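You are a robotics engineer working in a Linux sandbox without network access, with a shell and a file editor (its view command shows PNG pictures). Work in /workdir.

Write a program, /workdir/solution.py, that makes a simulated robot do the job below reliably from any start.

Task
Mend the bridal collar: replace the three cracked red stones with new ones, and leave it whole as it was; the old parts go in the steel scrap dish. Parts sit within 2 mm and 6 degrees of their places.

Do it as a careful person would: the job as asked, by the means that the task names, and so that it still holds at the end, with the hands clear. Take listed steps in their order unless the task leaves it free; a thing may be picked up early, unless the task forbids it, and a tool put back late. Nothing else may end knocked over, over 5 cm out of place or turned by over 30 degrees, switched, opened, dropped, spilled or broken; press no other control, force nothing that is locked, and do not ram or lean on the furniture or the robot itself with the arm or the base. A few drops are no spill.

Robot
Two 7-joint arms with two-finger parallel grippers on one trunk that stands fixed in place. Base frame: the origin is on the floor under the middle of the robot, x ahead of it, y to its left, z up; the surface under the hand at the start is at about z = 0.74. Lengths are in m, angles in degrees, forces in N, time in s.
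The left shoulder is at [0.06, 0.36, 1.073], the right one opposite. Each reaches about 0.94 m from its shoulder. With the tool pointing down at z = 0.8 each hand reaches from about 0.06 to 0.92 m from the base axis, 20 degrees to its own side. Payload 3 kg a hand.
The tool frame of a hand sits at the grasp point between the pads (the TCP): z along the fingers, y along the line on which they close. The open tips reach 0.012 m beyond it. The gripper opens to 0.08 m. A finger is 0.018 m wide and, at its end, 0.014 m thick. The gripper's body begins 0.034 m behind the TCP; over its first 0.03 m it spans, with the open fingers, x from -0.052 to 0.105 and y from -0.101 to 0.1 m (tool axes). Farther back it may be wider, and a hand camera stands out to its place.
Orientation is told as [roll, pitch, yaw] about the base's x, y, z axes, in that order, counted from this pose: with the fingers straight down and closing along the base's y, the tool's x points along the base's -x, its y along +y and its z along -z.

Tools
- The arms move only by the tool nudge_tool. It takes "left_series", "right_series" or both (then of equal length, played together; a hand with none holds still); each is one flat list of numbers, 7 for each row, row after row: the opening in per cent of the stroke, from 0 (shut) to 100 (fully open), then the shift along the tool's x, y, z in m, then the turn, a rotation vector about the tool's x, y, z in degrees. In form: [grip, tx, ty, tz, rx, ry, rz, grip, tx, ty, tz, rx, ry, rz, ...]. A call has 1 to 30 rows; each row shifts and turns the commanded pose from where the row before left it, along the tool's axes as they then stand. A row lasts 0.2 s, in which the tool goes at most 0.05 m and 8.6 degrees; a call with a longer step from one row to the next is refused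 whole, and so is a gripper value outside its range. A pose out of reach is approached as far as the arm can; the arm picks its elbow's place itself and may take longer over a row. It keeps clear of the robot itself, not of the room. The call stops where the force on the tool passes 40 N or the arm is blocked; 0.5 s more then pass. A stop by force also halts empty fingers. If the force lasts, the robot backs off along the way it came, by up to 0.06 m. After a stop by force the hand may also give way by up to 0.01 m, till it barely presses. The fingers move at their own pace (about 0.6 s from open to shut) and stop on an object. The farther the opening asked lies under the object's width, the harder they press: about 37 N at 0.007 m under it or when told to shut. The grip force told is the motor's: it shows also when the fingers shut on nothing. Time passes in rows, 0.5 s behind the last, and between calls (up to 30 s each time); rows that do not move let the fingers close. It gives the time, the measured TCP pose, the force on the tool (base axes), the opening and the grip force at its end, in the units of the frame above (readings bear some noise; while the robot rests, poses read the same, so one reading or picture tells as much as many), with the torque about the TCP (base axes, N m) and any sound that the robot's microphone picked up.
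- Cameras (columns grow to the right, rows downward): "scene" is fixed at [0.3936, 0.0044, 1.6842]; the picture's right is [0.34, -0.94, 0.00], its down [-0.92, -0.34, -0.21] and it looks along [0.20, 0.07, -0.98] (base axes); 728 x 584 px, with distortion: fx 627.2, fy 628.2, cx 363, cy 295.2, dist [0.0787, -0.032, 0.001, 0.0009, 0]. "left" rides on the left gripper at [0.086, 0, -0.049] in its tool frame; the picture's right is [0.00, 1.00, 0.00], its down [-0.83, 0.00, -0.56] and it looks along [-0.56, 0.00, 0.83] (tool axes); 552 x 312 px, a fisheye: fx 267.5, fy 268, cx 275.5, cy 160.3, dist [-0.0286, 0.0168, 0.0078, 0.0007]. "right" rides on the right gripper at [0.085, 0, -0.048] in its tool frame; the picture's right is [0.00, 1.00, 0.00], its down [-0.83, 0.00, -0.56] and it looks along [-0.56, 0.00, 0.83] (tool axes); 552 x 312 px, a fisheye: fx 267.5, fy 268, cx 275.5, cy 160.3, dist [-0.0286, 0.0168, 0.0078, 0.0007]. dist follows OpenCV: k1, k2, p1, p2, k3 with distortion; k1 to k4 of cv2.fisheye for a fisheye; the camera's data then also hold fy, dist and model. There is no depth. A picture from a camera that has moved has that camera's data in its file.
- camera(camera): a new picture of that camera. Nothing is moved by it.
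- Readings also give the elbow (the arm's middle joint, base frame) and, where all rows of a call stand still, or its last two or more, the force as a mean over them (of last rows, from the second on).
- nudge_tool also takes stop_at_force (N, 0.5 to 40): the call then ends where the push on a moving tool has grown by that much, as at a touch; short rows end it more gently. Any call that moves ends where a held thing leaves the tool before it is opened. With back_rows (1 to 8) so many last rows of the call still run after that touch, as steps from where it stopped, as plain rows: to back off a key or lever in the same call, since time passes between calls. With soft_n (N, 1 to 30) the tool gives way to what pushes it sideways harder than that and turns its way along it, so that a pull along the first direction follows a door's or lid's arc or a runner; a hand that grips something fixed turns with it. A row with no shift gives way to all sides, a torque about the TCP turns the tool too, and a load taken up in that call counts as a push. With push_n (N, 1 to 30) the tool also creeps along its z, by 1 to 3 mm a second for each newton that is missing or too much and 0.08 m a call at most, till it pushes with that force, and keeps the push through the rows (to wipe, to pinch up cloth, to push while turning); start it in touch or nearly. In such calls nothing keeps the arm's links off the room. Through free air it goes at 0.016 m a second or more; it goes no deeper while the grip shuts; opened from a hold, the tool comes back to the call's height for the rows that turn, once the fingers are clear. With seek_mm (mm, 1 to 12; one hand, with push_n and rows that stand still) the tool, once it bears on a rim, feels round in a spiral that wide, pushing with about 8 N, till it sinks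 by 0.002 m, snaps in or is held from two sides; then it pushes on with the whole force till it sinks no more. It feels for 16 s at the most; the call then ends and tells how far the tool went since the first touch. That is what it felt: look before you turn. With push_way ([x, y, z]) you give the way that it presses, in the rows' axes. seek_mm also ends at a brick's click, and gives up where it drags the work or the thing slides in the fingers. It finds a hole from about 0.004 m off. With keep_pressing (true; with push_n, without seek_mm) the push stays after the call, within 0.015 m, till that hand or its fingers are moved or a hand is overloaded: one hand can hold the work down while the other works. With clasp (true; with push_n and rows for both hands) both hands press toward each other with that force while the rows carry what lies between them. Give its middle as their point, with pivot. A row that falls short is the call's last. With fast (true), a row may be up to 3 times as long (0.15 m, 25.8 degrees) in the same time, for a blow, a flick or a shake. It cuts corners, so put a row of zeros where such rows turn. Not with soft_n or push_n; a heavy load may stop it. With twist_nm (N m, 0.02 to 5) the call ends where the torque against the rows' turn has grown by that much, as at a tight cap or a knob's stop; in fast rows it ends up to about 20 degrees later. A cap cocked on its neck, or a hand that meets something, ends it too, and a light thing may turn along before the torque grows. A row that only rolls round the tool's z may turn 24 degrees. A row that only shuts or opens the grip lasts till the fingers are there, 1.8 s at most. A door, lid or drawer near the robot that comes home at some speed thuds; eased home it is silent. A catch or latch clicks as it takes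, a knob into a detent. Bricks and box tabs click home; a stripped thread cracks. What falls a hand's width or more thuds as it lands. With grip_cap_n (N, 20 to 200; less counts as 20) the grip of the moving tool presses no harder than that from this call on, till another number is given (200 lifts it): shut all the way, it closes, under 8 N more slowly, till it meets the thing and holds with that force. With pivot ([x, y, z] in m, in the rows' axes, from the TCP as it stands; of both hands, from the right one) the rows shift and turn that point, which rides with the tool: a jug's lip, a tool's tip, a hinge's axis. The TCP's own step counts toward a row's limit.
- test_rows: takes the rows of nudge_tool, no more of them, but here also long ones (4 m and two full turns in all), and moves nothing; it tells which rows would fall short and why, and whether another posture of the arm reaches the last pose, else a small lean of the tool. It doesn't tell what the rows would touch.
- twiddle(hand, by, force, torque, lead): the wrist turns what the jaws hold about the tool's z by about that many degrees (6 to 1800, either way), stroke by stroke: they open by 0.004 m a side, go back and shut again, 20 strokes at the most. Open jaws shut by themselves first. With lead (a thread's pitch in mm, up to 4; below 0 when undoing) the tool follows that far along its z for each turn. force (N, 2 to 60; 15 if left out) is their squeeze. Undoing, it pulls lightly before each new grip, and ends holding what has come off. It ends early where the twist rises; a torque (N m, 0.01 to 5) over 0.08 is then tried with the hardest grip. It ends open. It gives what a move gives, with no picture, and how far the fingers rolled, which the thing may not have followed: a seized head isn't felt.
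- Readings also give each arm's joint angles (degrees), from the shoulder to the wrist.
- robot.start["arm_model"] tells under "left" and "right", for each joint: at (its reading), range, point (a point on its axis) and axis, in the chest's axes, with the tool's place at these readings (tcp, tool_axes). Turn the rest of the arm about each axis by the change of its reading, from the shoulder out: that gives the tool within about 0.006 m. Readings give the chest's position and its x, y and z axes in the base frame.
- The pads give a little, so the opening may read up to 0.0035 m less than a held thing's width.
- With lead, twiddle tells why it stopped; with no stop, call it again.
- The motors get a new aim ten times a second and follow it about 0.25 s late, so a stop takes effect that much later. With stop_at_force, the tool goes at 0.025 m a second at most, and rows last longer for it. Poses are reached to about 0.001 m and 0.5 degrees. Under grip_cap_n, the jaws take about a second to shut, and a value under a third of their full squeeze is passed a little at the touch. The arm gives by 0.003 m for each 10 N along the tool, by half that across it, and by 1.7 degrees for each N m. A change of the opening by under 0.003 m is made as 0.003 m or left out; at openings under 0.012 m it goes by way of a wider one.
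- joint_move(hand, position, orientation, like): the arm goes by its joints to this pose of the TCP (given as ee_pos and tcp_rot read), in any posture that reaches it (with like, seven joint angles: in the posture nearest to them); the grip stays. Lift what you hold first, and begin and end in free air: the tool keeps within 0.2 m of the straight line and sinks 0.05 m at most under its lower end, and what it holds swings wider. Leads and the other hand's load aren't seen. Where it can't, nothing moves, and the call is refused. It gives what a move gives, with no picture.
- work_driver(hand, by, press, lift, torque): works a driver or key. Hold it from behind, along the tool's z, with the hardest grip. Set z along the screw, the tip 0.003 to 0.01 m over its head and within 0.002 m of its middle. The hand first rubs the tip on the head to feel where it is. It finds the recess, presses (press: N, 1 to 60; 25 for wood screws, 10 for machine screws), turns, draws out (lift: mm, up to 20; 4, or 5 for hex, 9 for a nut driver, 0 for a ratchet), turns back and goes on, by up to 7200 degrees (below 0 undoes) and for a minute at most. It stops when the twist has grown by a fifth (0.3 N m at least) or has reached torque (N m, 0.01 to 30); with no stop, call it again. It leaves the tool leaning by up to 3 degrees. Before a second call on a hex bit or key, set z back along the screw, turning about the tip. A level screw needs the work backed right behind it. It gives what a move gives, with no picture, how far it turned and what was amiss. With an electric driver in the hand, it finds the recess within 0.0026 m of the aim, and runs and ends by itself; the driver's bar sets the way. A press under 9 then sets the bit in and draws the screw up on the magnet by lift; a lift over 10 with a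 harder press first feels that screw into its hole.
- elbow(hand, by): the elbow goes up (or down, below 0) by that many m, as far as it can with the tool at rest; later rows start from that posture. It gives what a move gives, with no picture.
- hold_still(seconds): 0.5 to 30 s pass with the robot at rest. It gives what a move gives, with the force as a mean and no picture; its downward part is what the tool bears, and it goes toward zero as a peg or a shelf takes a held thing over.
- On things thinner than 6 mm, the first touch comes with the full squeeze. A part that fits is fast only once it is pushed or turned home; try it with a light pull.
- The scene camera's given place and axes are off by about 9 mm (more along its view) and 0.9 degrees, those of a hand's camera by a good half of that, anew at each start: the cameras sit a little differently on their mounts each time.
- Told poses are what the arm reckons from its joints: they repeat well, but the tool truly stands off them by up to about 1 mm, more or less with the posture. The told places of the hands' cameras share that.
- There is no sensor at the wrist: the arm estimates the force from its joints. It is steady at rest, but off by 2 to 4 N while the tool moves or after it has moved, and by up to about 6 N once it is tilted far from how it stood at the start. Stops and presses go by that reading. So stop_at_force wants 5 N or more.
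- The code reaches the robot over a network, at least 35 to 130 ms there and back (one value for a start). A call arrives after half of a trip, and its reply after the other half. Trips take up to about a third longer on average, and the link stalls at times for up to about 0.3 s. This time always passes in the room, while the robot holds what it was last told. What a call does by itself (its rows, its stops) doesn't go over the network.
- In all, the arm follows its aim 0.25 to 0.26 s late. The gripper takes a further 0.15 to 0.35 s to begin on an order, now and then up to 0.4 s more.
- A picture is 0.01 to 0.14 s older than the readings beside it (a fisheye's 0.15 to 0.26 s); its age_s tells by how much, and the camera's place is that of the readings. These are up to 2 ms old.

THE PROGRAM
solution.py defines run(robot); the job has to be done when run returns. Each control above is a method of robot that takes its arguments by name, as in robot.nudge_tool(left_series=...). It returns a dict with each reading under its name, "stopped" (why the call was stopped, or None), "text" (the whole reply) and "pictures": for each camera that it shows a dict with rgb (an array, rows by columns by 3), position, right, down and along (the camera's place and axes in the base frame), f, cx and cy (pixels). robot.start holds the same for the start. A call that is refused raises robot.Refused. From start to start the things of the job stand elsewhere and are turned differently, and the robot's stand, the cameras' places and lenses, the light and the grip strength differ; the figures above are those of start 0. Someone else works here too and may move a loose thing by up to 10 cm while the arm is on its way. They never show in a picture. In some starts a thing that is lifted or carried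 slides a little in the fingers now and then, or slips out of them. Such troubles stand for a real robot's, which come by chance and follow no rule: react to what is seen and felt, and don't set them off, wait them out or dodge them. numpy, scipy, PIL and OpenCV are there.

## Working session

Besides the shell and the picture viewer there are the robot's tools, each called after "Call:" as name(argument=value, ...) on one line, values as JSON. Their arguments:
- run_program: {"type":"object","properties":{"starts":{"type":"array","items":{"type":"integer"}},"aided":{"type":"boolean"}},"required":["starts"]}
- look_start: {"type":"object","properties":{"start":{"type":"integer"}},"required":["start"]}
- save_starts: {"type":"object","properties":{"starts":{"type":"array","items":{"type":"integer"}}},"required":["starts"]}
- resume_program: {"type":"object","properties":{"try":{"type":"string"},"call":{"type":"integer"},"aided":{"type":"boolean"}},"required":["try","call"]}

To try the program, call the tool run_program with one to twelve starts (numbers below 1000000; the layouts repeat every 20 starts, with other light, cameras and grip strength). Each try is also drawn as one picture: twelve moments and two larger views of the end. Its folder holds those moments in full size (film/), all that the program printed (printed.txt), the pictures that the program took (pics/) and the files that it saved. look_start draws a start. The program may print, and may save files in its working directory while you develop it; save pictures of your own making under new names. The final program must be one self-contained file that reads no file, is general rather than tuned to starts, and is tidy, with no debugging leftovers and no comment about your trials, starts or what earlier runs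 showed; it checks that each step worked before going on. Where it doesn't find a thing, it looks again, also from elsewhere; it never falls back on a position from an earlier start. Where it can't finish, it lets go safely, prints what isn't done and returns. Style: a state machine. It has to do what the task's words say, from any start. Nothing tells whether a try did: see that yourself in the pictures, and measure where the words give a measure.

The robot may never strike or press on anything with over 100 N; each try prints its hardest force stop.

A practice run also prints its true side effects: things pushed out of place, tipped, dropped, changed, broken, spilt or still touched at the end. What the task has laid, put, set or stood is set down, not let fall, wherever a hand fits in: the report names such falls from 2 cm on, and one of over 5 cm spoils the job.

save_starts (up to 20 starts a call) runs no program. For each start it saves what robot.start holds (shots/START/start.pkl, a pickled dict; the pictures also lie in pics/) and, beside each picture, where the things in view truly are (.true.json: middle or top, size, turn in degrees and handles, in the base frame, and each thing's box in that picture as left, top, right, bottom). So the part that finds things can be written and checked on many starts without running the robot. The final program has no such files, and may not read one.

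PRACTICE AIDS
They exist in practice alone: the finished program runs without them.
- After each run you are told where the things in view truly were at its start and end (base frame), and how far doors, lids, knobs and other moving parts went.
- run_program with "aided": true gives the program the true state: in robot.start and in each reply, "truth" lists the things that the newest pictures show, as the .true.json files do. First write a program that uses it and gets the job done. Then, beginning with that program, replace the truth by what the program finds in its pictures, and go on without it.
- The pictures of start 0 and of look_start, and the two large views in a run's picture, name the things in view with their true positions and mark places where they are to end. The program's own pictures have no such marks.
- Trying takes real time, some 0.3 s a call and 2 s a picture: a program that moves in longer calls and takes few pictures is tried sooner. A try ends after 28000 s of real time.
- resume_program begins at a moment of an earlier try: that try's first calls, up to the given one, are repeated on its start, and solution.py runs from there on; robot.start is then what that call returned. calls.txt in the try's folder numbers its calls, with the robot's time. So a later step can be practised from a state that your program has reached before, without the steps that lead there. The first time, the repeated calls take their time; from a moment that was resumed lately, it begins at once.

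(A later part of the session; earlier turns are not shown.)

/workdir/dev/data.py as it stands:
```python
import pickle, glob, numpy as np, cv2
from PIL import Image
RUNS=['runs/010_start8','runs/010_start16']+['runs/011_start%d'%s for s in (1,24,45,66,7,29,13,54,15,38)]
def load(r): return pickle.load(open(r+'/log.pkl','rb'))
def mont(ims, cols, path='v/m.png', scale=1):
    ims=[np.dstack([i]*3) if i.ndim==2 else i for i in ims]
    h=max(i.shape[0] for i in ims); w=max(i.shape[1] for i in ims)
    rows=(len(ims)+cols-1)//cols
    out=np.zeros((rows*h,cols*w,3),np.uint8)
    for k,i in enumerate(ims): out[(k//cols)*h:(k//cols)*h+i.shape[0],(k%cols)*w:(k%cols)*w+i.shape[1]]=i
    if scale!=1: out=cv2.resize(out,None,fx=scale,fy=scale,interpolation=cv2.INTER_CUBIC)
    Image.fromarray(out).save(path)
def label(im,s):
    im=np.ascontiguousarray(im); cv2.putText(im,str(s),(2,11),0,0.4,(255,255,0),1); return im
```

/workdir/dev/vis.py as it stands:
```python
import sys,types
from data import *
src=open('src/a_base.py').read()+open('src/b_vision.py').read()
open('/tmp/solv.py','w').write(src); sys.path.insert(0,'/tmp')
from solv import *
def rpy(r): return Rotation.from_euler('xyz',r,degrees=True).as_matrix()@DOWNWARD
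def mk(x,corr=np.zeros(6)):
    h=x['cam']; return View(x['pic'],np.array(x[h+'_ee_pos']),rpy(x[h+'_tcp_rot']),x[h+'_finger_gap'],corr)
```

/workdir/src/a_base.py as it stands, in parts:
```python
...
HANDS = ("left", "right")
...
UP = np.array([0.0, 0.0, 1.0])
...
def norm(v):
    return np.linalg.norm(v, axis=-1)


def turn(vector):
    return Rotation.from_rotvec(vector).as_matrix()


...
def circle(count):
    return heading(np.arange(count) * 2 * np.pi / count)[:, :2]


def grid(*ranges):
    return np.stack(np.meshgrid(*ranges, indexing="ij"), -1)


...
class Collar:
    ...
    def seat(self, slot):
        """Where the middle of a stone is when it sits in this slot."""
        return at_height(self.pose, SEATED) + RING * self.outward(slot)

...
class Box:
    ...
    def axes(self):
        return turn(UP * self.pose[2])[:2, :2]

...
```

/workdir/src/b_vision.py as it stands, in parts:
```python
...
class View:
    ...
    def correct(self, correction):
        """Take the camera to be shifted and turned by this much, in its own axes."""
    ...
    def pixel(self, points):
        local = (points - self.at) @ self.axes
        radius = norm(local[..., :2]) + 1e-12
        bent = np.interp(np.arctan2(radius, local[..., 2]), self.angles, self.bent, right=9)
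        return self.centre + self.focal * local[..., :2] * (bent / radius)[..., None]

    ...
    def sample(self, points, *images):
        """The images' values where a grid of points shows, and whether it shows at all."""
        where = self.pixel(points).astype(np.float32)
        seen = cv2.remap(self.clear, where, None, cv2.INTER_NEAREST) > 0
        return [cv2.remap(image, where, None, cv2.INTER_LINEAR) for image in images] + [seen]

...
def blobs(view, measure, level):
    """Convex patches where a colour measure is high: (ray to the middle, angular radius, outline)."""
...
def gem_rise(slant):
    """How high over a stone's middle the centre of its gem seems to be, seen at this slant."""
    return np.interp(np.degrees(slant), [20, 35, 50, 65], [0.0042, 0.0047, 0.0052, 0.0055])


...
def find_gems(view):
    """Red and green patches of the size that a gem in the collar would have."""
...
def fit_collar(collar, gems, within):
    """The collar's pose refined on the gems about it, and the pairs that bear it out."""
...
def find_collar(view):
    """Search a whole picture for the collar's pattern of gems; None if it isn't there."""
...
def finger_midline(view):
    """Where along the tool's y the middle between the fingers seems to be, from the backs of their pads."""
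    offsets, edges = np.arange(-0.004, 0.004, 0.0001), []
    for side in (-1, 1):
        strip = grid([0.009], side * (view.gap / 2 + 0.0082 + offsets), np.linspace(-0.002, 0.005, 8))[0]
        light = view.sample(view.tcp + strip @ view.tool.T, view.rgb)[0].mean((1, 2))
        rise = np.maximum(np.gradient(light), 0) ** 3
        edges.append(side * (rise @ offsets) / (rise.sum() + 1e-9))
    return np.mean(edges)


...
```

View /workdir/v/m.png

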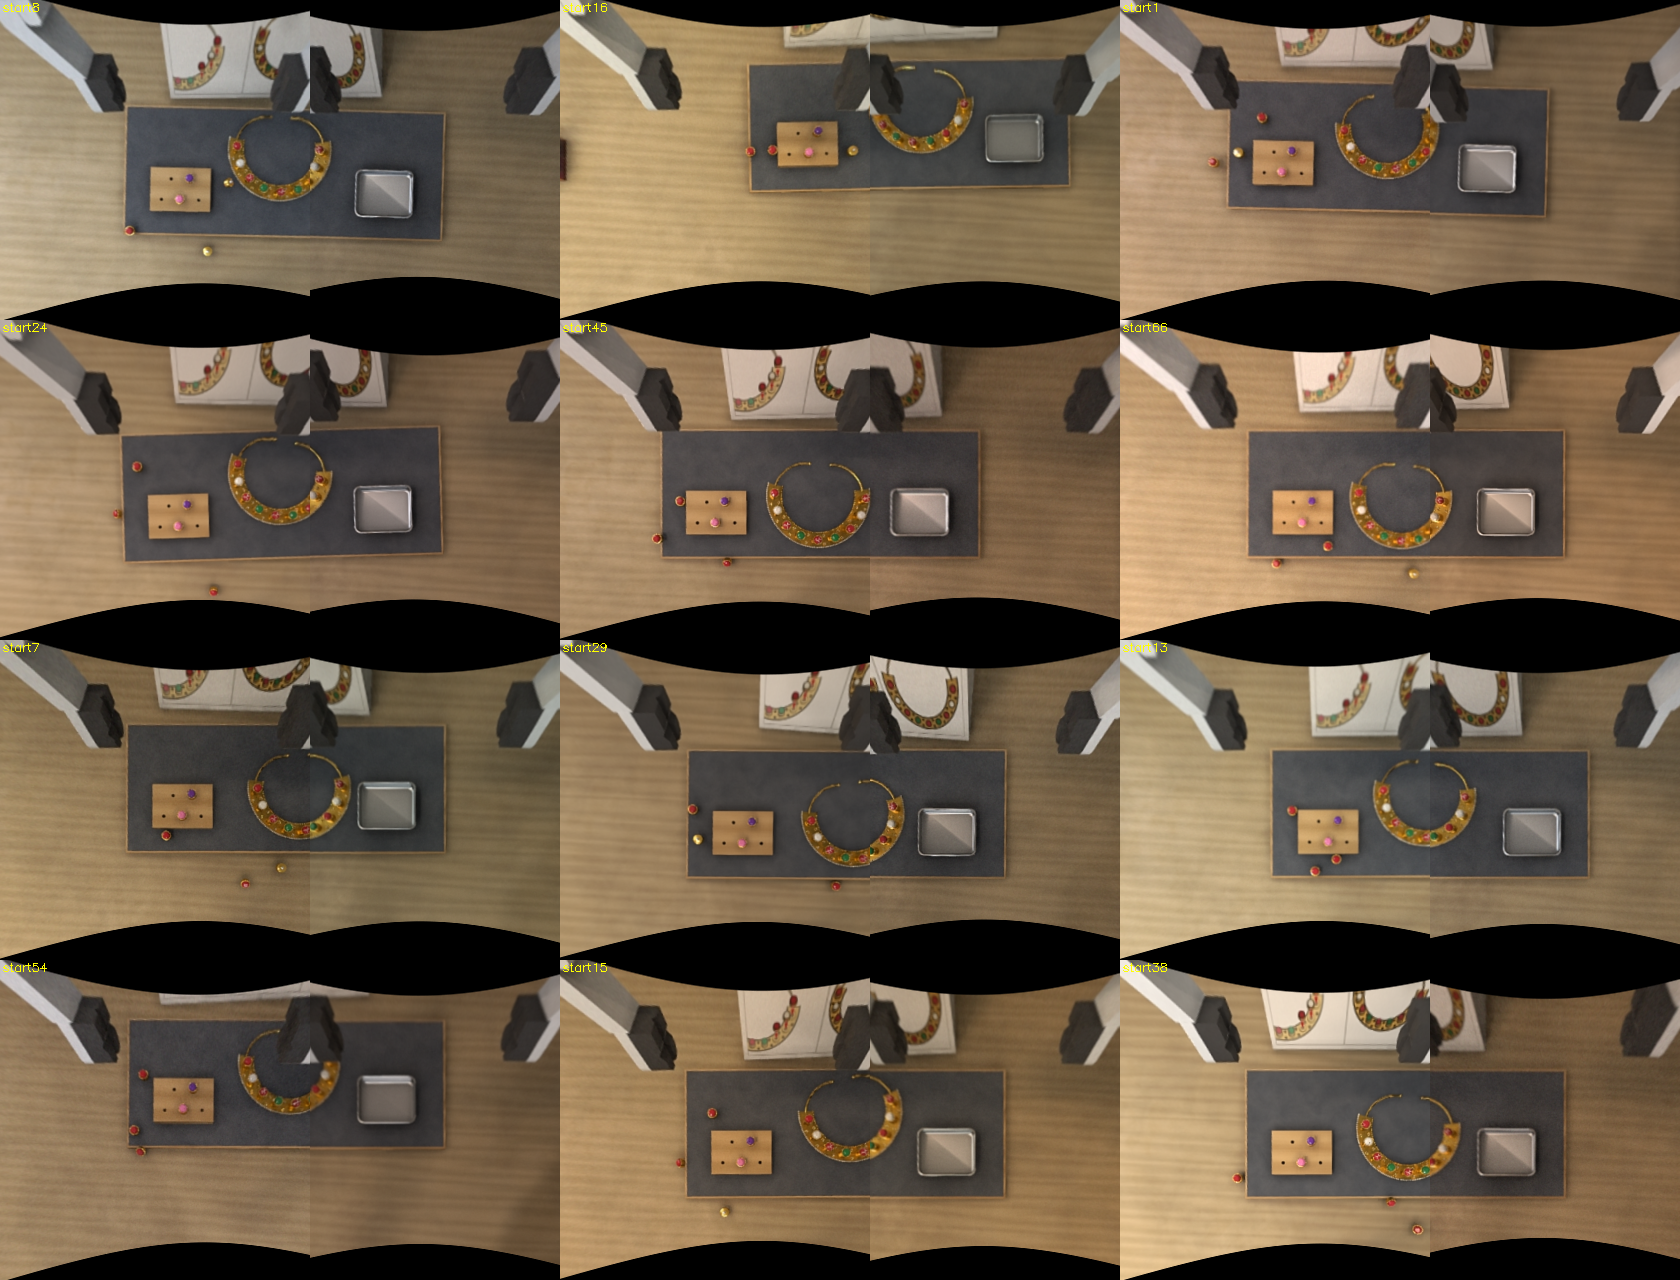

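```bash
cd /workdir; cat > dev/t10.py <<'E'
from vis import *
ims=[]
for ri,i in [(0,1),(1,1),(2,1),(2,29),(2,30),(2,33),(0,29),(0,30),(0,34)]:
    x=load(RUNS[ri])[i]; v=mk(x); I=(x['pic']['rgb']*(0.5+0.5*v.clear[...,None])).astype(np.uint8)
    for col,m,l in(('R',v.red,0.27),('G',v.green,0.2)):
        for ray,size,o in blobs(v,m,l):
            way=v.axes@ray; sl=np.arccos(-way[2]); d=(0.765-v.at[2])/way[2]
            if sl<1.3: cv2.putText(I,'%.2f'%(size*d/(0.0072*np.cos(0.85*sl)**0.45)),tuple((o.mean(0)+[6,0]).astype(int)),0,0.35,(255,255,255),1)
            cv2.polylines(I,[o.round().astype(np.int32)],True,(0,255,255),1)
    c=find_collar(v)
    if c:
        for p in v.pixel(c.seat(range(9))+UP*0.005): cv2.circle(I,tuple(p.round().astype(int)),2,(0,0,255),-1)
    ims.append(label(I,f'{RUNS[ri][9:]} {i} {len(find_gems(v))}'))
mont(ims,3)
E
python3 dev/t10.py
```

```text
(no output)
```

View /workdir/v/m.png

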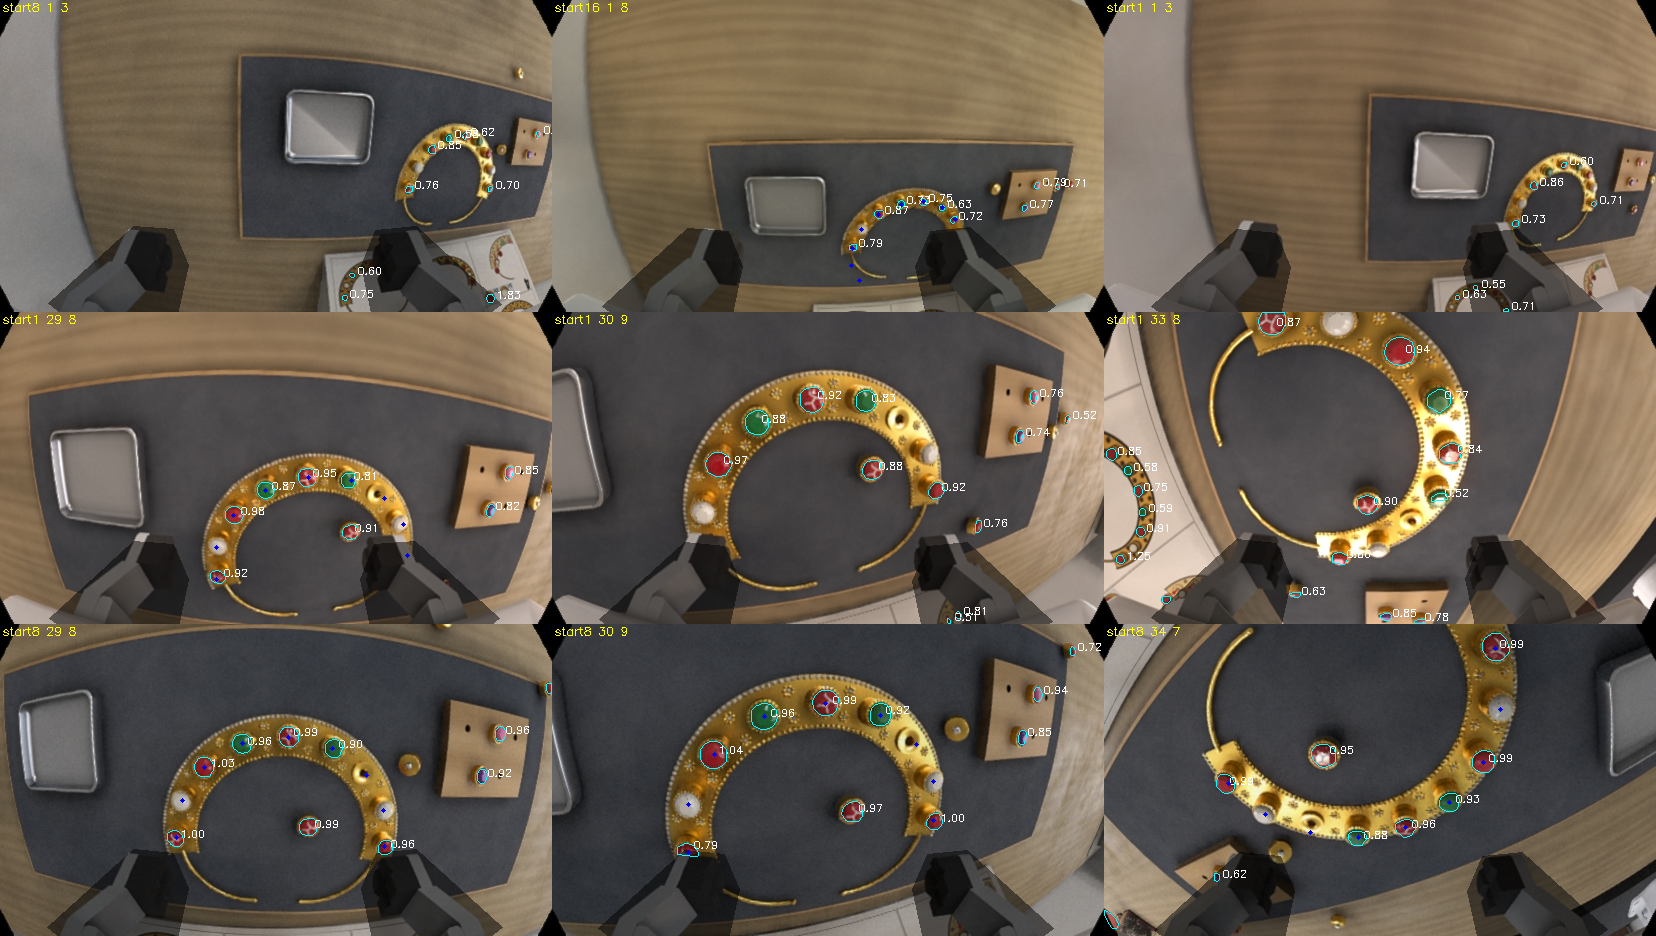

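```bash
cd /workdir; cat > dev/t11.py <<'E'
from vis import *
CAL=pickle.load(open('dev/cal.pkl','rb'))
np.set_printoptions(linewidth=200,suppress=True)
for r in RUNS[:2]:
    L=load(r)
    for h in HANDS:
        M=[];E=[]
        for x in L:
            if x['cam']==h and x['tag'] in('cal','shut','survey'):
                v=mk(x,CAL[r,h]); M.append((v.told_at-v.tcp)@v.tool*1000)
                offsets=np.arange(-0.003,0.003,0.0001); e=[]
                for side in(-1,1):
                    strip=grid([0.009],side*(v.gap/2+0.0086+offsets),np.linspace(-0.002,0.005,8))[0]
                    light=v.sample(v.tcp+strip@v.tool.T,v.rgb)[0].mean((1,2)); rise=np.maximum(np.gradient(light),0)**3
                    e.append(side*(rise@offsets)/rise.sum()*1000)
                E.append(e+[v.gap*1000])
        print(r,h,np.mean(M,0).round(2),np.std(M,0).round(2)); E=np.array(E); print(E.T.round(1)); print(E[:,:2].mean(1).round(2))
allv=[]
for r in RUNS:
    L=load(r); s=''
    for x in L[:2]:
        v=mk(x); w=(v.rgb[...,0]-v.rgb[...,2])/(v.rgb[...,0]+8)
        P=grid(np.linspace(0.5,0.8,60),np.linspace(-0.2,0.3,100),[0.749])[:,:,0]; a,seen=v.sample(P,w); a=a[seen]
        s+=' %.2f %.2f |'%(np.median(a[a<0.25]),np.median(v.sample(grid(np.linspace(0.44,0.48,9),np.linspace(-0.2,0.3,50),[0.74])[:,:,0],w)[0]))
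    print(s,end='')
E
python3 dev/t11.py
```

```text
runs/010_start8 left [ 85.77  -0.47 -48.73] [0.71 0.33 0.18]
[[-1.4 -1.5 -1.5 -1.  -1.  -0.7  0.2  0.2  0.4]
 [ 0.3  0.5  0.3  0.7 -0.2 -0.4  0.2  0.1 -0.6]
 [80.  80.  80.  80.  80.  80.  80.  80.   0. ]]
[-0.55 -0.49 -0.56 -0.15 -0.57 -0.51  0.17  0.14 -0.14]
runs/010_start8 right [ 85.66  -0.03 -49.43] [0.56 0.57 0.32]
[[ 0.4  0.6  1.   0.9  0.1 -0.7 -1.3 -1.2  1.5]
 [ 0.8  0.5  1.   0.2 -0.7 -0.9  0.1  0.6  0.5]
 [80.  80.  80.  80.  80.  80.  80.  80.   0. ]]
[ 0.59  0.54  1.    0.56 -0.29 -0.77 -0.57 -0.3   1.  ]
runs/010_start16 left [ 86.23   0.07 -48.92] [0.22 0.55 0.21]
[[-0.2  0.1 -0.2  0.1 -0.7 -0.9 -1.1 -1.2 -0.2]
 [ 1.1  1.5  1.3  1.2  1.1  0.7  0.1  0.4 -1. ]
 [80.  80.  80.  80.  80.  80.  80.  80.   0. ]]
[ 0.46  0.81  0.57  0.69  0.2  -0.11 -0.51 -0.4  -0.62]
runs/010_start16 right [ 86.37  -0.15 -49.36] [0.36 0.52 0.29]
[[-1.6 -1.5 -1.1 -1.4 -1.1 -1.4 -0.2 -0.4 -0.6]
 [-0.1  0.3 -0.  -0.7  0.4  0.7  1.   1.8 -1.5]
 [80.  80.  80.  80.  80.  80.  80.  80.   0. ]]
[-0.83 -0.6  -0.56 -1.04 -0.32 -0.32  0.42  0.7  -1.04]
 -0.12 0.29 | -0.08 0.29 | 0.05 0.40 | 0.00 0.35 | 0.03 0.38 | 0.02 0.36 | 0.03 0.39 | 0.03 0.36 | 0.06 0.41 | 0.09 0.40 | 0.07 0.41 | 0.14 0.44 | 0.05 0.40 | -0.01 0.34 | 0.04 0.39 | 0.03 0.37 | -0.02 0.35 | -0.01 0.33 | 0.01 0.37 | 0.07 0.40 | 0.13 0.45 | 0.15 0.44 | 0.02 0.38 | 0.12 0.42 |
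```

```bash
cd /workdir; cat > dev/t12.py <<'E'
from vis import *
np.set_printoptions(linewidth=200,suppress=True)
L=load(RUNS[0]); print([k for k in L[5] if k not in('pic','truth')]); print(L[5]['text'][:600])
for x in L[:24]:
    if x['cam']=='left':
        v=mk(x); 
        print(x['tag'],x['left_ee_pos'],x['left_tcp_rot'],((v.told_at-v.tcp)@v.tool*1000).round(2),np.degrees(Rotation.from_matrix(v.tool.T@v.told_axes@np.array([[0,1,0],[-0.8273,0,-0.5617],[-0.5617,0,0.8273]])).as_rotvec()).round(2))
E
python3 dev/t12.py; ls runs/011_start7 runs/011_start7/pics | head -20; cat runs/011_start7/pics/$(ls runs/011_start7/pics | grep json | sed -n 5p); head -c 600 runs/011_start7/calls.txt
```

```text
['stopped', 'text', 'time_s', 'left_ee_pos', 'left_tcp_rot', 'left_wrist_force', 'left_wrist_torque', 'left_finger_gap', 'left_grip_force', 'left_joint angles', 'left_elbow', 'right_ee_pos', 'right_tcp_rot', 'right_wrist_force', 'right_wrist_torque', 'right_finger_gap', 'right_grip_force', 'right_joint angles', 'right_elbow', "left joints allow a turn about the tool's z of", 'chest position', 'chest axes', 'taken', 'cam', 'tag']
taken
survey [0.599, 0.2203, 1.0134] [0.0, 18.1, 0.0] [ 86.46  -0.7  -48.54] [ 0.   -0.13  0.07]
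cal [0.6519, 0.063, 0.8823] [0.0, 20.0, 0.1] [ 86.65  -0.79 -48.6 ] [-0.01 -0.17  0.01]
cal [0.6465, 0.0888, 0.8429] [-18.1, 9.1, -1.3] [ 86.54  -0.63 -48.39] [-0.03 -0.08  0.1 ]
cal [0.5963, 0.0528, 0.8459] [6.9, -20.1, -1.5] [ 86.48  -0.49 -48.88] [-0.01 -0.12 -0.01]
cal [0.6044, 0.0832, 0.8382] [17.7, -18.1, -73.1] [ 85.58  -0.88 -48.75] [-0.02 -0.05 -0.02]
cal [0.637, 0.0616, 0.8386] [-0.1, 0.1, -90.1] [ 85.28  -0.63 -48.95] [-0.07 -0.09  0.06]
cal [0.6407, 0.0654, 0.8467] [-0.1, -0.1, -150.1] [ 84.98   0.03 -48.85] [-0.05 -0.03  0.03]
cal [0.6036, 0.0848, 0.8376] [26.1, 15.7, -146.4] [ 84.92   0.05 -48.7 ] [ 0.01 -0.03  0.03]
stone0 [0.6525, 0.2341, 0.8045] [-0.2, 15.2, -0.1] [ 86.67  -0.79 -48.57] [-0.03 -0.17  0.01]
stone1 [0.6523, 0.0941, 0.8042] [-0.1, 15.2, -0.1] [ 86.45  -0.51 -48.53] [ 0.02 -0.18  0.05]
stone2 [0.6084, 0.1641, 0.8044] [-0.2, -0.1, -0.1] [ 87.01  -0.72 -49.15] [-0.03 -0.02 -0.01]
stone3 [0.6127, 0.149, 0.8134] [0.0, -0.1, -90.1] [ 85.51  -0.25 -49.15] [-0.11 -0.04  0.01]
stone0 [0.5186, 0.2751, 0.7941] [-0.1, 14.9, -0.1] [ 86.62  -0.71 -48.66] [ 0.04 -0.08  0.02]
stone1 [0.5184, 0.1353, 0.7941] [-0.1, 15.0, -0.2] [ 86.49  -0.33 -48.47] [ 0.03 -0.18 -0.  ]
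stone2 [0.4741, 0.2055, 0.7947] [-0.1, -0.1, -0.1] [ 86.51  -0.74 -48.65] [ 0.04 -0.13  0.02]
stone3 [0.4786, 0.1904, 0.803] [-0.1, 0.1, -89.9] [ 85.29  -0.34 -48.75] [-0.13 -0.06  0.04]
stone0 [0.5603, 0.4263, 0.8037] [0.0, 14.9, 0.0] [ 86.38  -0.3  -48.52] [ 0.02 -0.15  0.07]
stone1 [0.5598, 0.286, 0.8037] [0.0, 14.9, -0.1] [ 86.94  -0.72 -48.68] [ 0.02 -0.15  0.04]
stone2 [0.5158, 0.3566, 0.8041] [-0.2, 0.2, -0.2] [ 86.47  -0.77 -48.4 ] [-0.05 -0.14  0.07]
stone3 [0.5208, 0.3412, 0.8126] [0.1, -0.1, -90.1] [ 85.31  -0.86 -48.45] [-0.07 -0.04  0.01]
shut [0.6212, 0.1236, 0.8186] [0.0, 0.2, -136.1] [ 85.04  -0.22 -48.9 ] [-0.11  0.02  0.04]
over [0.6206, 0.1248, 0.7869] [-0.1, 0.1, -136.5] [ 85.25   0.09 -48.75] [-0.05 -0.01 -0.02]
touch [0.6209, 0.1242, 0.7801] [-0.1, 0.1, -136.5] [ 85.04  -0.12 -48.75] [-0.03 -0.02  0.  ]
runs/011_start7:
calls.txt
film
film.png
log.pkl
out.txt
pics
printed.txt
solution.py

runs/011_start7/pics:
000_left.json
000_left.png
000_right.json
000_right.png
000_scene.json
000_scene.png
002_left.json
002_left.png
004_right.json
{"position": [0.5315, -0.2212, 1.0876], "right": [0.0036, 1.0, 0.0016], "down": [0.9609, -0.0039, 0.277], "along": [0.277, 0.0006, -0.9609], "f": 267.5, "cx": 275.5, "cy": 160.3, "fy": 268.0, "dist": [-0.0286, 0.0168, 0.0078, 0.0007], "model": "fisheye", "age_s": 0.243}1 1.5 s nudge_tool
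2 1.6 s camera
3 3.1 s nudge_tool
4 3.2 s camera
5 5.3 s nudge_tool
6 7.6 s nudge_tool
7 7.7 s camera
8 9.0 s nudge_tool
9 9.1 s camera
10 11.0 s nudge_tool
11 11.1 s camera
12 13.8 s nudge_tool
13 13.9 s camera
14 15.6 s nudge_tool
15 15.7 s camera
16 18.1 s nudge_tool
17 18.1 s camera
18 19.7 s nudge_tool
19 19.7 s camera
20 24.7 s nudge_tool
21 24.7 s camera
22 26.4 s nudge_tool
23 26.5 s camera
24 27.8 s nudge_tool
25 27.9 s camera
26 31.0 s nudge_tool
27 31.1 s camera
28 34.4 s nudge_tool
29 34.5 s camera
30 36.0 s nudge_tool
31 36.1 s camera
32 37.4 s nudge_tool
33 37.
```

```bash
cd /workdir; cat > dev/t13.py <<'E'
from vis import *
np.set_printoptions(linewidth=200,suppress=True)
TS=dict(pickle.load(open('dev/truthslots.pkl','rb')))
for r in RUNS:
    L=load(r)
    for h in HANDS:
        X=[x for x in L if x['cam']==h]; vs=[mk(x) for x in X]
        A=np.vstack([np.hstack([v.tool,np.eye(3)]) for v in vs]); b=np.concatenate([v.told_at-v.tcp for v in vs])
        A=np.vstack([A,[0,0,0.01,0,0,0]]); b=np.r_[b,-0.000485]
        s=np.linalg.lstsq(A,b,rcond=None)[0]; res=(A@s-b)[:-1].reshape(-1,3)
        mount=Rotation.from_matrix([v.tool.T@v.told_axes for v in vs]).mean().as_matrix()
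        out=f'{r[9:]:8s}{h[0]} mount{(s[:3]*1000).round(1)} off{(s[3:]*1000).round(1)} res{(res.std(0)*1000).round(2)}'
        c0=Collar(least_squares(lambda p:(Collar(p).seat(range(9))-TS[r])[:,:2].ravel(),[0.7,0,np.pi]).x)
        for mode in(0,1):
            cv=[mk(x) for x in X if x['tag']=='cal']
            if mode:
                for v in cv: v.told_at=v.tcp+v.tool@s[:3]; v.told_axes=v.tool@mount; v.correct(np.zeros(6))
            gems=[find_gems(v) for v in cv]
            seen=[(i,slot,g.ray) for i,some in enumerate(gems) for slot,g in fit_collar(c0,some,0.02)[1]]
            index,slots,rays=map(np.array,zip(*seen)); at,axes=np.array([v.told_at for v in cv])[index],np.array([v.told_axes for v in cv])[index]
            def misfit(p):
                play=p[9:].reshape(-1,3); ways=np.einsum("nij,nj->ni",axes@turn(p[3:6]),rays)
                t=Collar(p[6:9]).seat(slots)+gem_rise(np.arccos(-ways[:,2]))[:,None]*UP; t-=at+axes@p[:3]+play[index]
                return np.r_[p[:3]/0.005,p[3:6]/0.009,p[9:]/0.0004,(np.cross(t,ways)/(0.0001+0.001*norm(t))[:,None]).ravel()]
            f=least_squares(misfit,np.r_[np.zeros(6),c0.pose,np.zeros(21)],loss='soft_l1',f_scale=1.5,x_scale=0.001)
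            for v in cv: v.correct(f.x[:6])
            m=[finger_midline(v)*1000 for v in cv]
            out+=f' | cost {f.cost:.0f} err{((Collar(f.x[6:9]).seat(4)-c0.seat(4))[:2]*1000).round(1)} mid {np.mean(m):.2f}/{np.std(m):.2f}'
        print(out)
E
sed -i 's/offsets, edges = np.arange(-0.004, 0.004, 0.0001), \[\]/offsets, edges = np.arange(-0.003, 0.003, 0.0001), []/; s/view.gap \/ 2 + 0.0082 + offsets/view.gap \/ 2 + 0.0088 + offsets/' src/b_vision.py; python3 dev/t13.py
```

```text
start8  l mount[ 86.   -0.  -48.8] off[-0.6 -0.6 -0.1] res[0.2  0.13 0.18] | cost 11 err[-0.9 -0.5] mid -0.28/0.31 | cost 12 err[-0.4  0. ] mid 0.12/0.05
start8  r mount[ 86.    0.  -48.6] off[0.7 0.4 0.9] res[0.14 0.17 0.18] | cost 22 err[0.9 0.9] mid -0.08/0.62 | cost 28 err[-0.1  0.4] mid 0.23/0.03
start16 l mount[ 85.9  -0.  -48.6] off[-0.   0.7  0.2] res[0.13 0.19 0.14] | cost 18 err[-0.5  1.1] mid 0.23/0.49 | cost 20 err[-0.5  0.6] mid 0.13/0.02
start16 r mount[ 86.1   0.1 -48.5] off[-0.1 -0.8  0.9] res[0.17 0.16 0.25] | cost 22 err[ 1.5 -2.2] mid -0.30/0.56 | cost 22 err[ 1.3 -1.6] mid -0.06/0.02
start1  l mount[ 86.   -0.  -48.6] off[ 0.7 -0.5  0.1] res[0.19 0.23 0.16] | cost 13 err[1.1 0.3] mid 0.58/0.60 | cost 13 err[0.1 0.8] mid 0.37/0.03
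start1  r mount[ 86.5   0.  -48.4] off[-0.4  0.6  0.7] res[0.21 0.18 0.21] | cost 11 err[-0.2  0.2] mid 0.36/0.47 | cost 10 err[ 0.  -0.4] mid -0.02/0.03
start24 l mount[ 85.9  -0.  -48.3] off[-0.9  0.5  0.4] res[0.18 0.25 0.24] | cost 12 err[-0.9  0.4] mid -0.19/0.71 | cost 13 err[0.1 0.1] mid 0.10/0.03
start24 r mount[ 85.9  -0.1 -48.5] off[ 0.7 -0.5  1.1] res[0.14 0.18 0.16] | cost 33 err[ 0.8 -0.4] mid -0.28/0.38 | cost 30 err[ 0. -0.] mid 0.09/0.03
start45 l mount[ 85.9  -0.  -48.4] off[-0.3  0.7  0.3] res[0.13 0.16 0.17] | cost 22 err[-0.9  0.9] mid 0.20/0.64 | cost 23 err[-0.5  0.1] mid 0.15/0.03
start45 r mount[ 85.9   0.  -48.9] off[ 0.2 -0.6  0.5] res[0.1  0.18 0.21] | cost 38 err[ 0.1 -0.7] mid 0.02/0.31 | cost 41 err[-0.  -0.3] mid 0.14/0.02
start66 l mount[ 86.   0. -49.] off[ 0.4 -0.6 -0.2] res[0.18 0.15 0.17] | cost 15 err[-0.1 -0. ] mid 0.12/0.52 | cost 15 err[-0.4  0.5] mid 0.19/0.05
start66 r mount[ 86.    0.1 -48.8] off[-0.2  0.5  0.6] res[0.09 0.25 0.19] | cost 17 err[0.1 0.3] mid 0.20/0.40 | cost 17 err[ 0.3 -0. ] mid 0.07/0.04
start7  l mount[ 86.   -0.1 -48.8] off[ 0.8  0.6 -0.1] res[0.17 0.2  0.15] | cost 15 err[0.5 0.5] mid 0.10/0.40 | cost 17 err[-0.1 -0.3] mid -0.28/0.02
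start7  r mount[ 86.1   0.  -48.9] off[-0.6 -0.4  0.7] res[0.12 0.18 0.11] | cost 26 err[-1.8 -0.1] mid 0.50/0.44 | cost 30 err[-1.3  0.1] mid 0.42/0.03
start29 l mount[ 86.    0.1 -49. ] off[-0.9  0.1 -0.2] res[0.18 0.18 0.17] | cost 26 err[-1.7 -0.2] mid -0.33/0.40 | cost 23 err[-0.8 -0. ] mid 0.13/0.03
start29 r mount[ 85.9   0.1 -48.6] off[ 0.7 -0.4  1. ] res[0.19 0.12 0.18] | cost 12 err[ 0.9 -0.8] mid -0.36/0.28 | cost 12 err[ 0.1 -0.3] mid 0.14/0.03
start13 l mount[ 86.   -0.  -48.9] off[ 0.7 -0.1 -0.1] res[0.22 0.21 0.18] | cost 15 err[0.6 0.3] mid 0.59/0.37 | cost 17 err[-0.1  0.2] mid 0.30/0.03
start13 r mount[ 86.    0.1 -48.9] off[-0.5  0.2  0.5] res[0.16 0.15 0.19] | cost 27 err[-0.6 -0.3] mid 0.41/0.27 | cost 26 err[-0.4 -0.6] mid 0.21/0.04
start54 l mount[ 85.9   0.  -48.8] off[ 0.9 -0.1 -0.1] res[0.17 0.27 0.18] | cost 15 err[ 0.1 -0.4] mid 0.24/0.34 | cost 12 err[-0.4 -0.2] mid 0.10/0.03
start54 r mount[ 86.    0.  -48.8] off[-0.6  0.3  0.7] res[0.17 0.21 0.14] | cost 16 err[ 8.  -7.6] mid 0.40/0.30 | cost 20 err[ 8.7 -7.8] mid 0.04/0.05
start15 l mount[ 86.   -0.1 -48.6] off[0.3 0.9 0.2] res[0.18 0.25 0.18] | cost 15 err[0.5 1.8] mid 0.70/0.75 | cost 14 err[0.2 0.9] mid 0.27/0.08
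start15 r mount[ 86.   -0.  -48.7] off[-0.3 -0.7  0.9] res[0.19 0.13 0.29] | cost 22 err[-0.6 -0.6] mid -0.36/0.51 | cost 22 err[-0.4 -0.1] mid -0.24/0.04
start38 l mount[ 86.   -0.  -48.8] off[-0.7  0.7 -0.1] res[0.25 0.24 0.21] | cost 18 err[-0.8  1.6] mid 0.06/0.95 | cost 12 err[-0.   0.6] mid 0.11/0.01
start38 r mount[ 86.    0.1 -48.6] off[ 0.6 -1.   1. ] res[0.11 0.17 0.12] | cost 18 err[ 1.  -1.3] mid -0.50/0.61 | cost 21 err[ 0.1 -0.6] mid 0.02/0.03
```

```bash
cd /workdir
python3 - <<'E'
import sys; sys.path.insert(0,'dev')
from data import *
ims=[]
for r in (RUNS[0],RUNS[8]):
    x=load(r)[-1]; ims.append(x['pic']['rgb']); print({k:v for k,v in x['pic'].items() if k!='rgb'})
mont(ims,2)
E
```

```text
{'position': array([0.2824, 0.698 , 1.2677]), 'right': array([-0.8893, -0.4574,  0.    ]), 'down': array([-0.2475,  0.4812, -0.841 ]), 'along': array([ 0.3846, -0.7478, -0.5411]), 'f': 662.3, 'cx': 363.0, 'cy': 295.2, 'fy': 663.4, 'dist': array([ 0.0787, -0.032 ,  0.001 ,  0.0009,  0.    ]), 'model': 'radial', 'age_s': 0.116}
{'position': array([0.2589, 0.0208, 1.5989]), 'right': array([-0.0112, -0.9999,  0.    ]), 'down': array([-0.9151,  0.0102, -0.4031]), 'along': array([ 0.403 , -0.0045, -0.9152]), 'f': 776.5, 'cx': 363.0, 'cy': 295.2, 'fy': 777.8, 'dist': array([ 0.0787, -0.032 ,  0.001 ,  0.0009,  0.    ]), 'model': 'radial', 'age_s': 0.103}
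```

View /workdir/v/m.png

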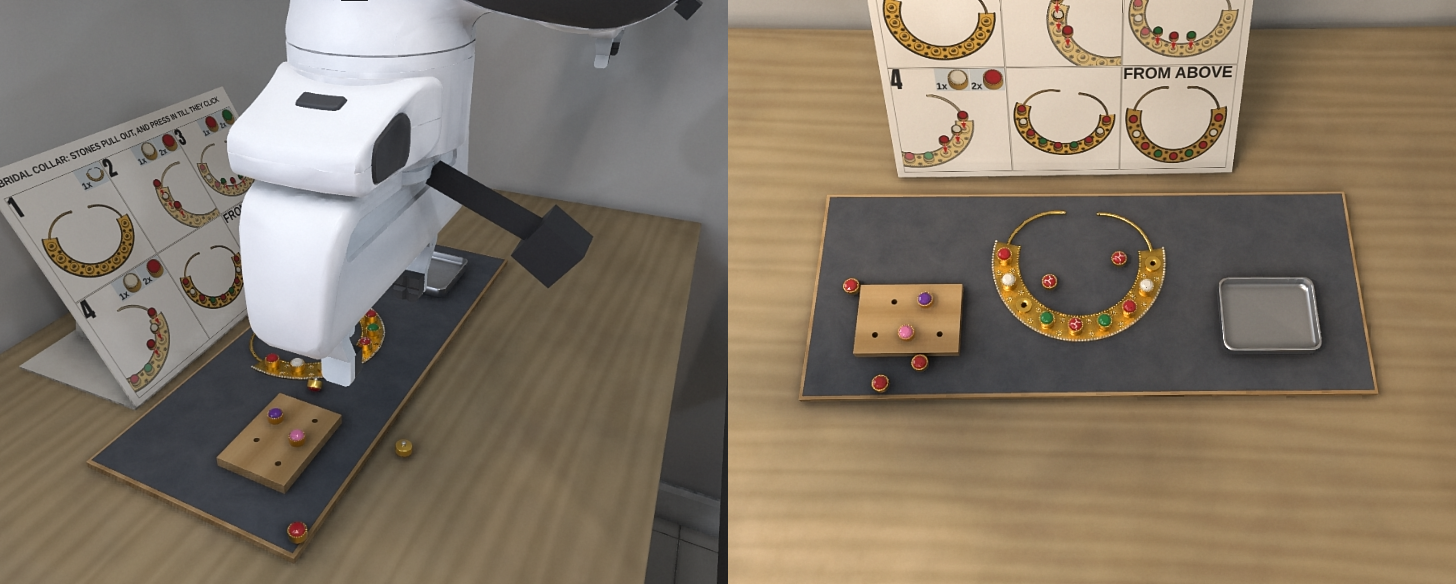

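```bash
cd /workdir; python3 - <<'E'
import sys; sys.path.insert(0,'dev')
from data import *
def ray(p,u,v):
    K=np.array([[p['f'],0,p['cx']],[0,p['fy'],p['cy']],[0,0,1]]); q=cv2.undistortPoints(np.array([[[u,v]]],float),K,p['dist'])[0,0]
    return q[0]*p['right']+q[1]*p['down']+p['along']
p=load(RUNS[0])[-1]['pic']; C=p['position']
def onz(u,v,z): w=ray(p,u,v); return C+w*(z-C[2])/w[2]
a=onz(135,407,0.742); print('card foot',a,'board corner',onz(88,462,0.749))
w=ray(p,0,222); print(C+w*(a[1]-C[1])/w[1])
w=ray(p,222,87); print(C+w*(a[1]-0.42-C[1])/w[1])
p=load(RUNS[8])[-1]['pic']; C=p['position']
print(onz(897-728,176,0.742),onz(1232-728,172,0.742),onz(828-728,195,0.749),onz(1343-728,192,0.749),onz(800-728,400,0.749))
E
```

```text
card foot [0.78125638 0.30313468 0.742     ] board corner [0.75815463 0.39204    0.749     ]
[0.91654085 0.30313468 0.94708678]
[ 0.94292393 -0.11686532  0.98331994]
[0.80622468 0.26411481 0.742     ] [ 0.80762406 -0.16718268  0.742     ] [0.77429101 0.34557032 0.749     ] [ 0.77130946 -0.30177719  0.749     ] [0.50920594 0.34328649 0.749     ]
```

```bash
cd /workdir; for s in 1 7 54; do echo == $s; grep -E "pop|snap|angle" runs/011_start$s/out.txt | cut -c1-190; done; echo; grep -h -E "angle" runs/01*/out.txt | tr '\n' ' '; grep -h "" runs/011_start7/out.txt | grep -i -E "stop|force" | head -3 | cut -c1-300; sed -n 1,60p dev/e6.py; sed -n 1,50p dev/e7.py
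```

```text
== 1
 l 63.5 [0.6539, 0.1384, 0.7689] [-1.8, -0.1, -126.3] F [-2.8, 3.3, 1.0] gap 0.0168 31.6  pop
angle 2
 r 104.7 [0.7337, -0.0018, 0.7675] [-0.3, 0.2, 4.5] F [-0.8, 0.1, -1.1] gap 0.0168 32.0  pop
angle 0
 r 105.9 [0.733, -0.001, 0.7727] [-0.7, 0.1, 4.5] F [-0.1, -0.9, -4.2] gap 0.0166 32.4  snap
== 7
 l 63.1 [0.6201, 0.0806, 0.77] [-5.9, 0.1, -130.2] F [-1.8, -1.2, 1.2] gap 0.0166 40.1  pop
angle 6
 r 105.8 [0.688, -0.063, 0.769] [-2.0, -0.3, 0.2] F [0.2, -0.4, 1.8] gap 0.0164 40.3  pop
angle 2
== 54
 l 63.6 [0.7098, 0.1022, 0.7674] [0.0, -0.3, -130.9] F [0.1, 1.3, -0.5] gap 0.0172 26.9  pop
angle 0
angle 14

angle 2 angle 0 angle 8 angle 6 angle 2 angle 2 angle 8 angle 2 angle 6 angle 2 angle 6 angle 0 angle 6 angle 8 angle 0 angle 14 angle 2 angle 2 angle 6 angle 2  l 55.6 [0.6194, 0.0801, 0.7806] [-0.2, -0.1, -130.2] F [0.4, 0.1, 1.9] gap 0.0 30.3 stopped in row 8 (left hand): the force on the tool changed by as much as was asked; the commanded pose now lies on the row's line, as far along as the tool got 
 r 100.2 [0.6861, -0.0616, 0.7797] [0.3, 0.2, 0.7] F [-1.0, -0.2, 1.8] gap 0.0 28.0 stopped in row 11 (right hand): the force on the tool changed by as much as was asked; the commanded pose now lies on the row's line, as far along as the tool got 
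def run(robot):
    b=Bot(robot); b.quiet=True
    b.move('right',[0.45,-0.4,1.0],ori())
    b.move('left',[0.55,0.1,0.98],ori())
    tr=b.pic('left')['truth']
    col=things(tr,'bridal collar')[0]; c=ringcentre(col)
    cr=sorted(things(tr,'cracked red stone'),key=lambda t:-t['centre'][1])
    h='left'
    for st in cr[:2]:
        t=np.array(st['centre']); t[2]=0.768
        inw=c-t; inw[2]=0; inw/=np.linalg.norm(inw)
        yaw=np.degrees(np.arctan2(inw[1],inw[0]))-90   # tool y = inward
        R=ori(yaw)
        b.move(h,t+[0,0,0.03],R,grip=40)
        b.move(h,t,R,step=0.01)
        b.move(h,grip=0)
        piv=t+[0,0,-0.013]+0.0085*inw
        ax=np.cross([0,0,1],inw)
        a=0
        while 'pop' not in b.heard() and a<14:
            a+=2
            Q=rv(ax*a)
            b.move(h,piv+Q@(t-piv)+[0,0,0.0003*a],Q@R)
        print('angle',a)
        b.by(h,[0,0,0.006],step=0.003)
        b.move(h,t+[0,0,0.010],R,step=0.002,tag='out')
        b.pic(h,'out')
        b.move(h,t+[0,0,0.001],R,step=0.002,tag='in')
        b.move(h,grip=35)
        b.pic(h,'released')
        b.move(h,t+[0,0,0.018],R,step=0.01)
        b.move(h,grip=0)
        b.pic(h,'shut')
        b.move(h,t+[0,0,0.014],R,rest=2)
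        F0=np.array(b.last['left_mean force']); out=[]
        for k in range(14):
            F=np.array(b.last['left_mean force'])-F0
            out.append((round(b.pose(h)[0][2]*1000-700,1),)+tuple(np.round(F,0).astype(int).tolist()))
            if F[2]>30 or 'snap' in b.heard(): break
            b.by(h,[F[0]*0.00025,F[1]*0.00025,-0.0015],rest=2)
        print('press',*['%.1f:%d,%d,%d'%o for o in out])
        b.move(h,t+[0,0,0.02],R)
        b.pic(h,'done')
        b.move(h,t+[0,0,0.04],R,grip=40)
        tr=b.pic('left')['truth']; cr[1]=sorted(things(tr,'cracked red stone'),key=lambda s:np.linalg.norm(np.array(s['centre'])-cr[1]['centre']))[0]
        print([s['centre'] for s in things(tr,'cracked red stone')])
    b.save()
def st(b,near):
    r=b.r.camera(camera='scene')
    L=sorted(things(r['truth'],'red stone'),key=lambda s:np.linalg.norm(np.array(s['centre'])-near))
    print('   stone',L[0]['centre'],L[0]['tilt'])
def run(robot):
    b=Bot(robot)
    b.move('right',[0.55,-0.3,1.0],ori(90))
    t=np.array([0.525,0.059,0.7648])
    R=ori(-90)
    b.move('left',t+[0,0,0.06],R,grip=30)
    b.move('left',t+[0,0,0.005],R,step=0.02)
    b.move('left',t,R,step=0.005)
    b.pic('left','open')
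    b.move('left',grip=0)
    b.pic('left','shut')
    b.move('left',t+[0,0,0.03],R,step=0.01)
    b.pic('left','up')
    H=np.array([0.52,0.0,0.88])
    RA=np.array([[0,0,1],[-1,0,0],[0,-1,0]],float).T
    RB=np.array([[0,0,1],[1,0,0],[0,1,0]],float).T
    b.move('left',[0.52,0.03,0.88],R)
    b.move('left',H+[0,0.016,0],RA)
    print(b.last['left_joint angles'],b.last['left_elbow'])
    b.move('right',H+[0,-0.09,0],RB,grip=45)
    print(b.last['right_joint angles'],b.last['right_elbow'])
    b.pic('left','far');b.pic('right','far');b.pic('scene')
    b.move('right',H+[0,-0.035,0],RB,step=0.02)
    b.pic('left','near');b.pic('right','near')
    st(b,H)
    b.move('right',H+[0,-0.0095,0],RB,step=0.005)
    b.pic('left','at');b.pic('right','at')
    b.move('right',grip=0)
    b.pic('left','both');b.pic('right','both')
    b.move('left',grip=30)
    b.move('left',H+[0,0.07,0],RA)
    b.pic('left','done');b.pic('right','done')
    st(b,H)
    b.move('right',[0.52,-0.05,0.86],ori(90))
    b.pic('right','down')
    st(b,H)
    b.save()
```

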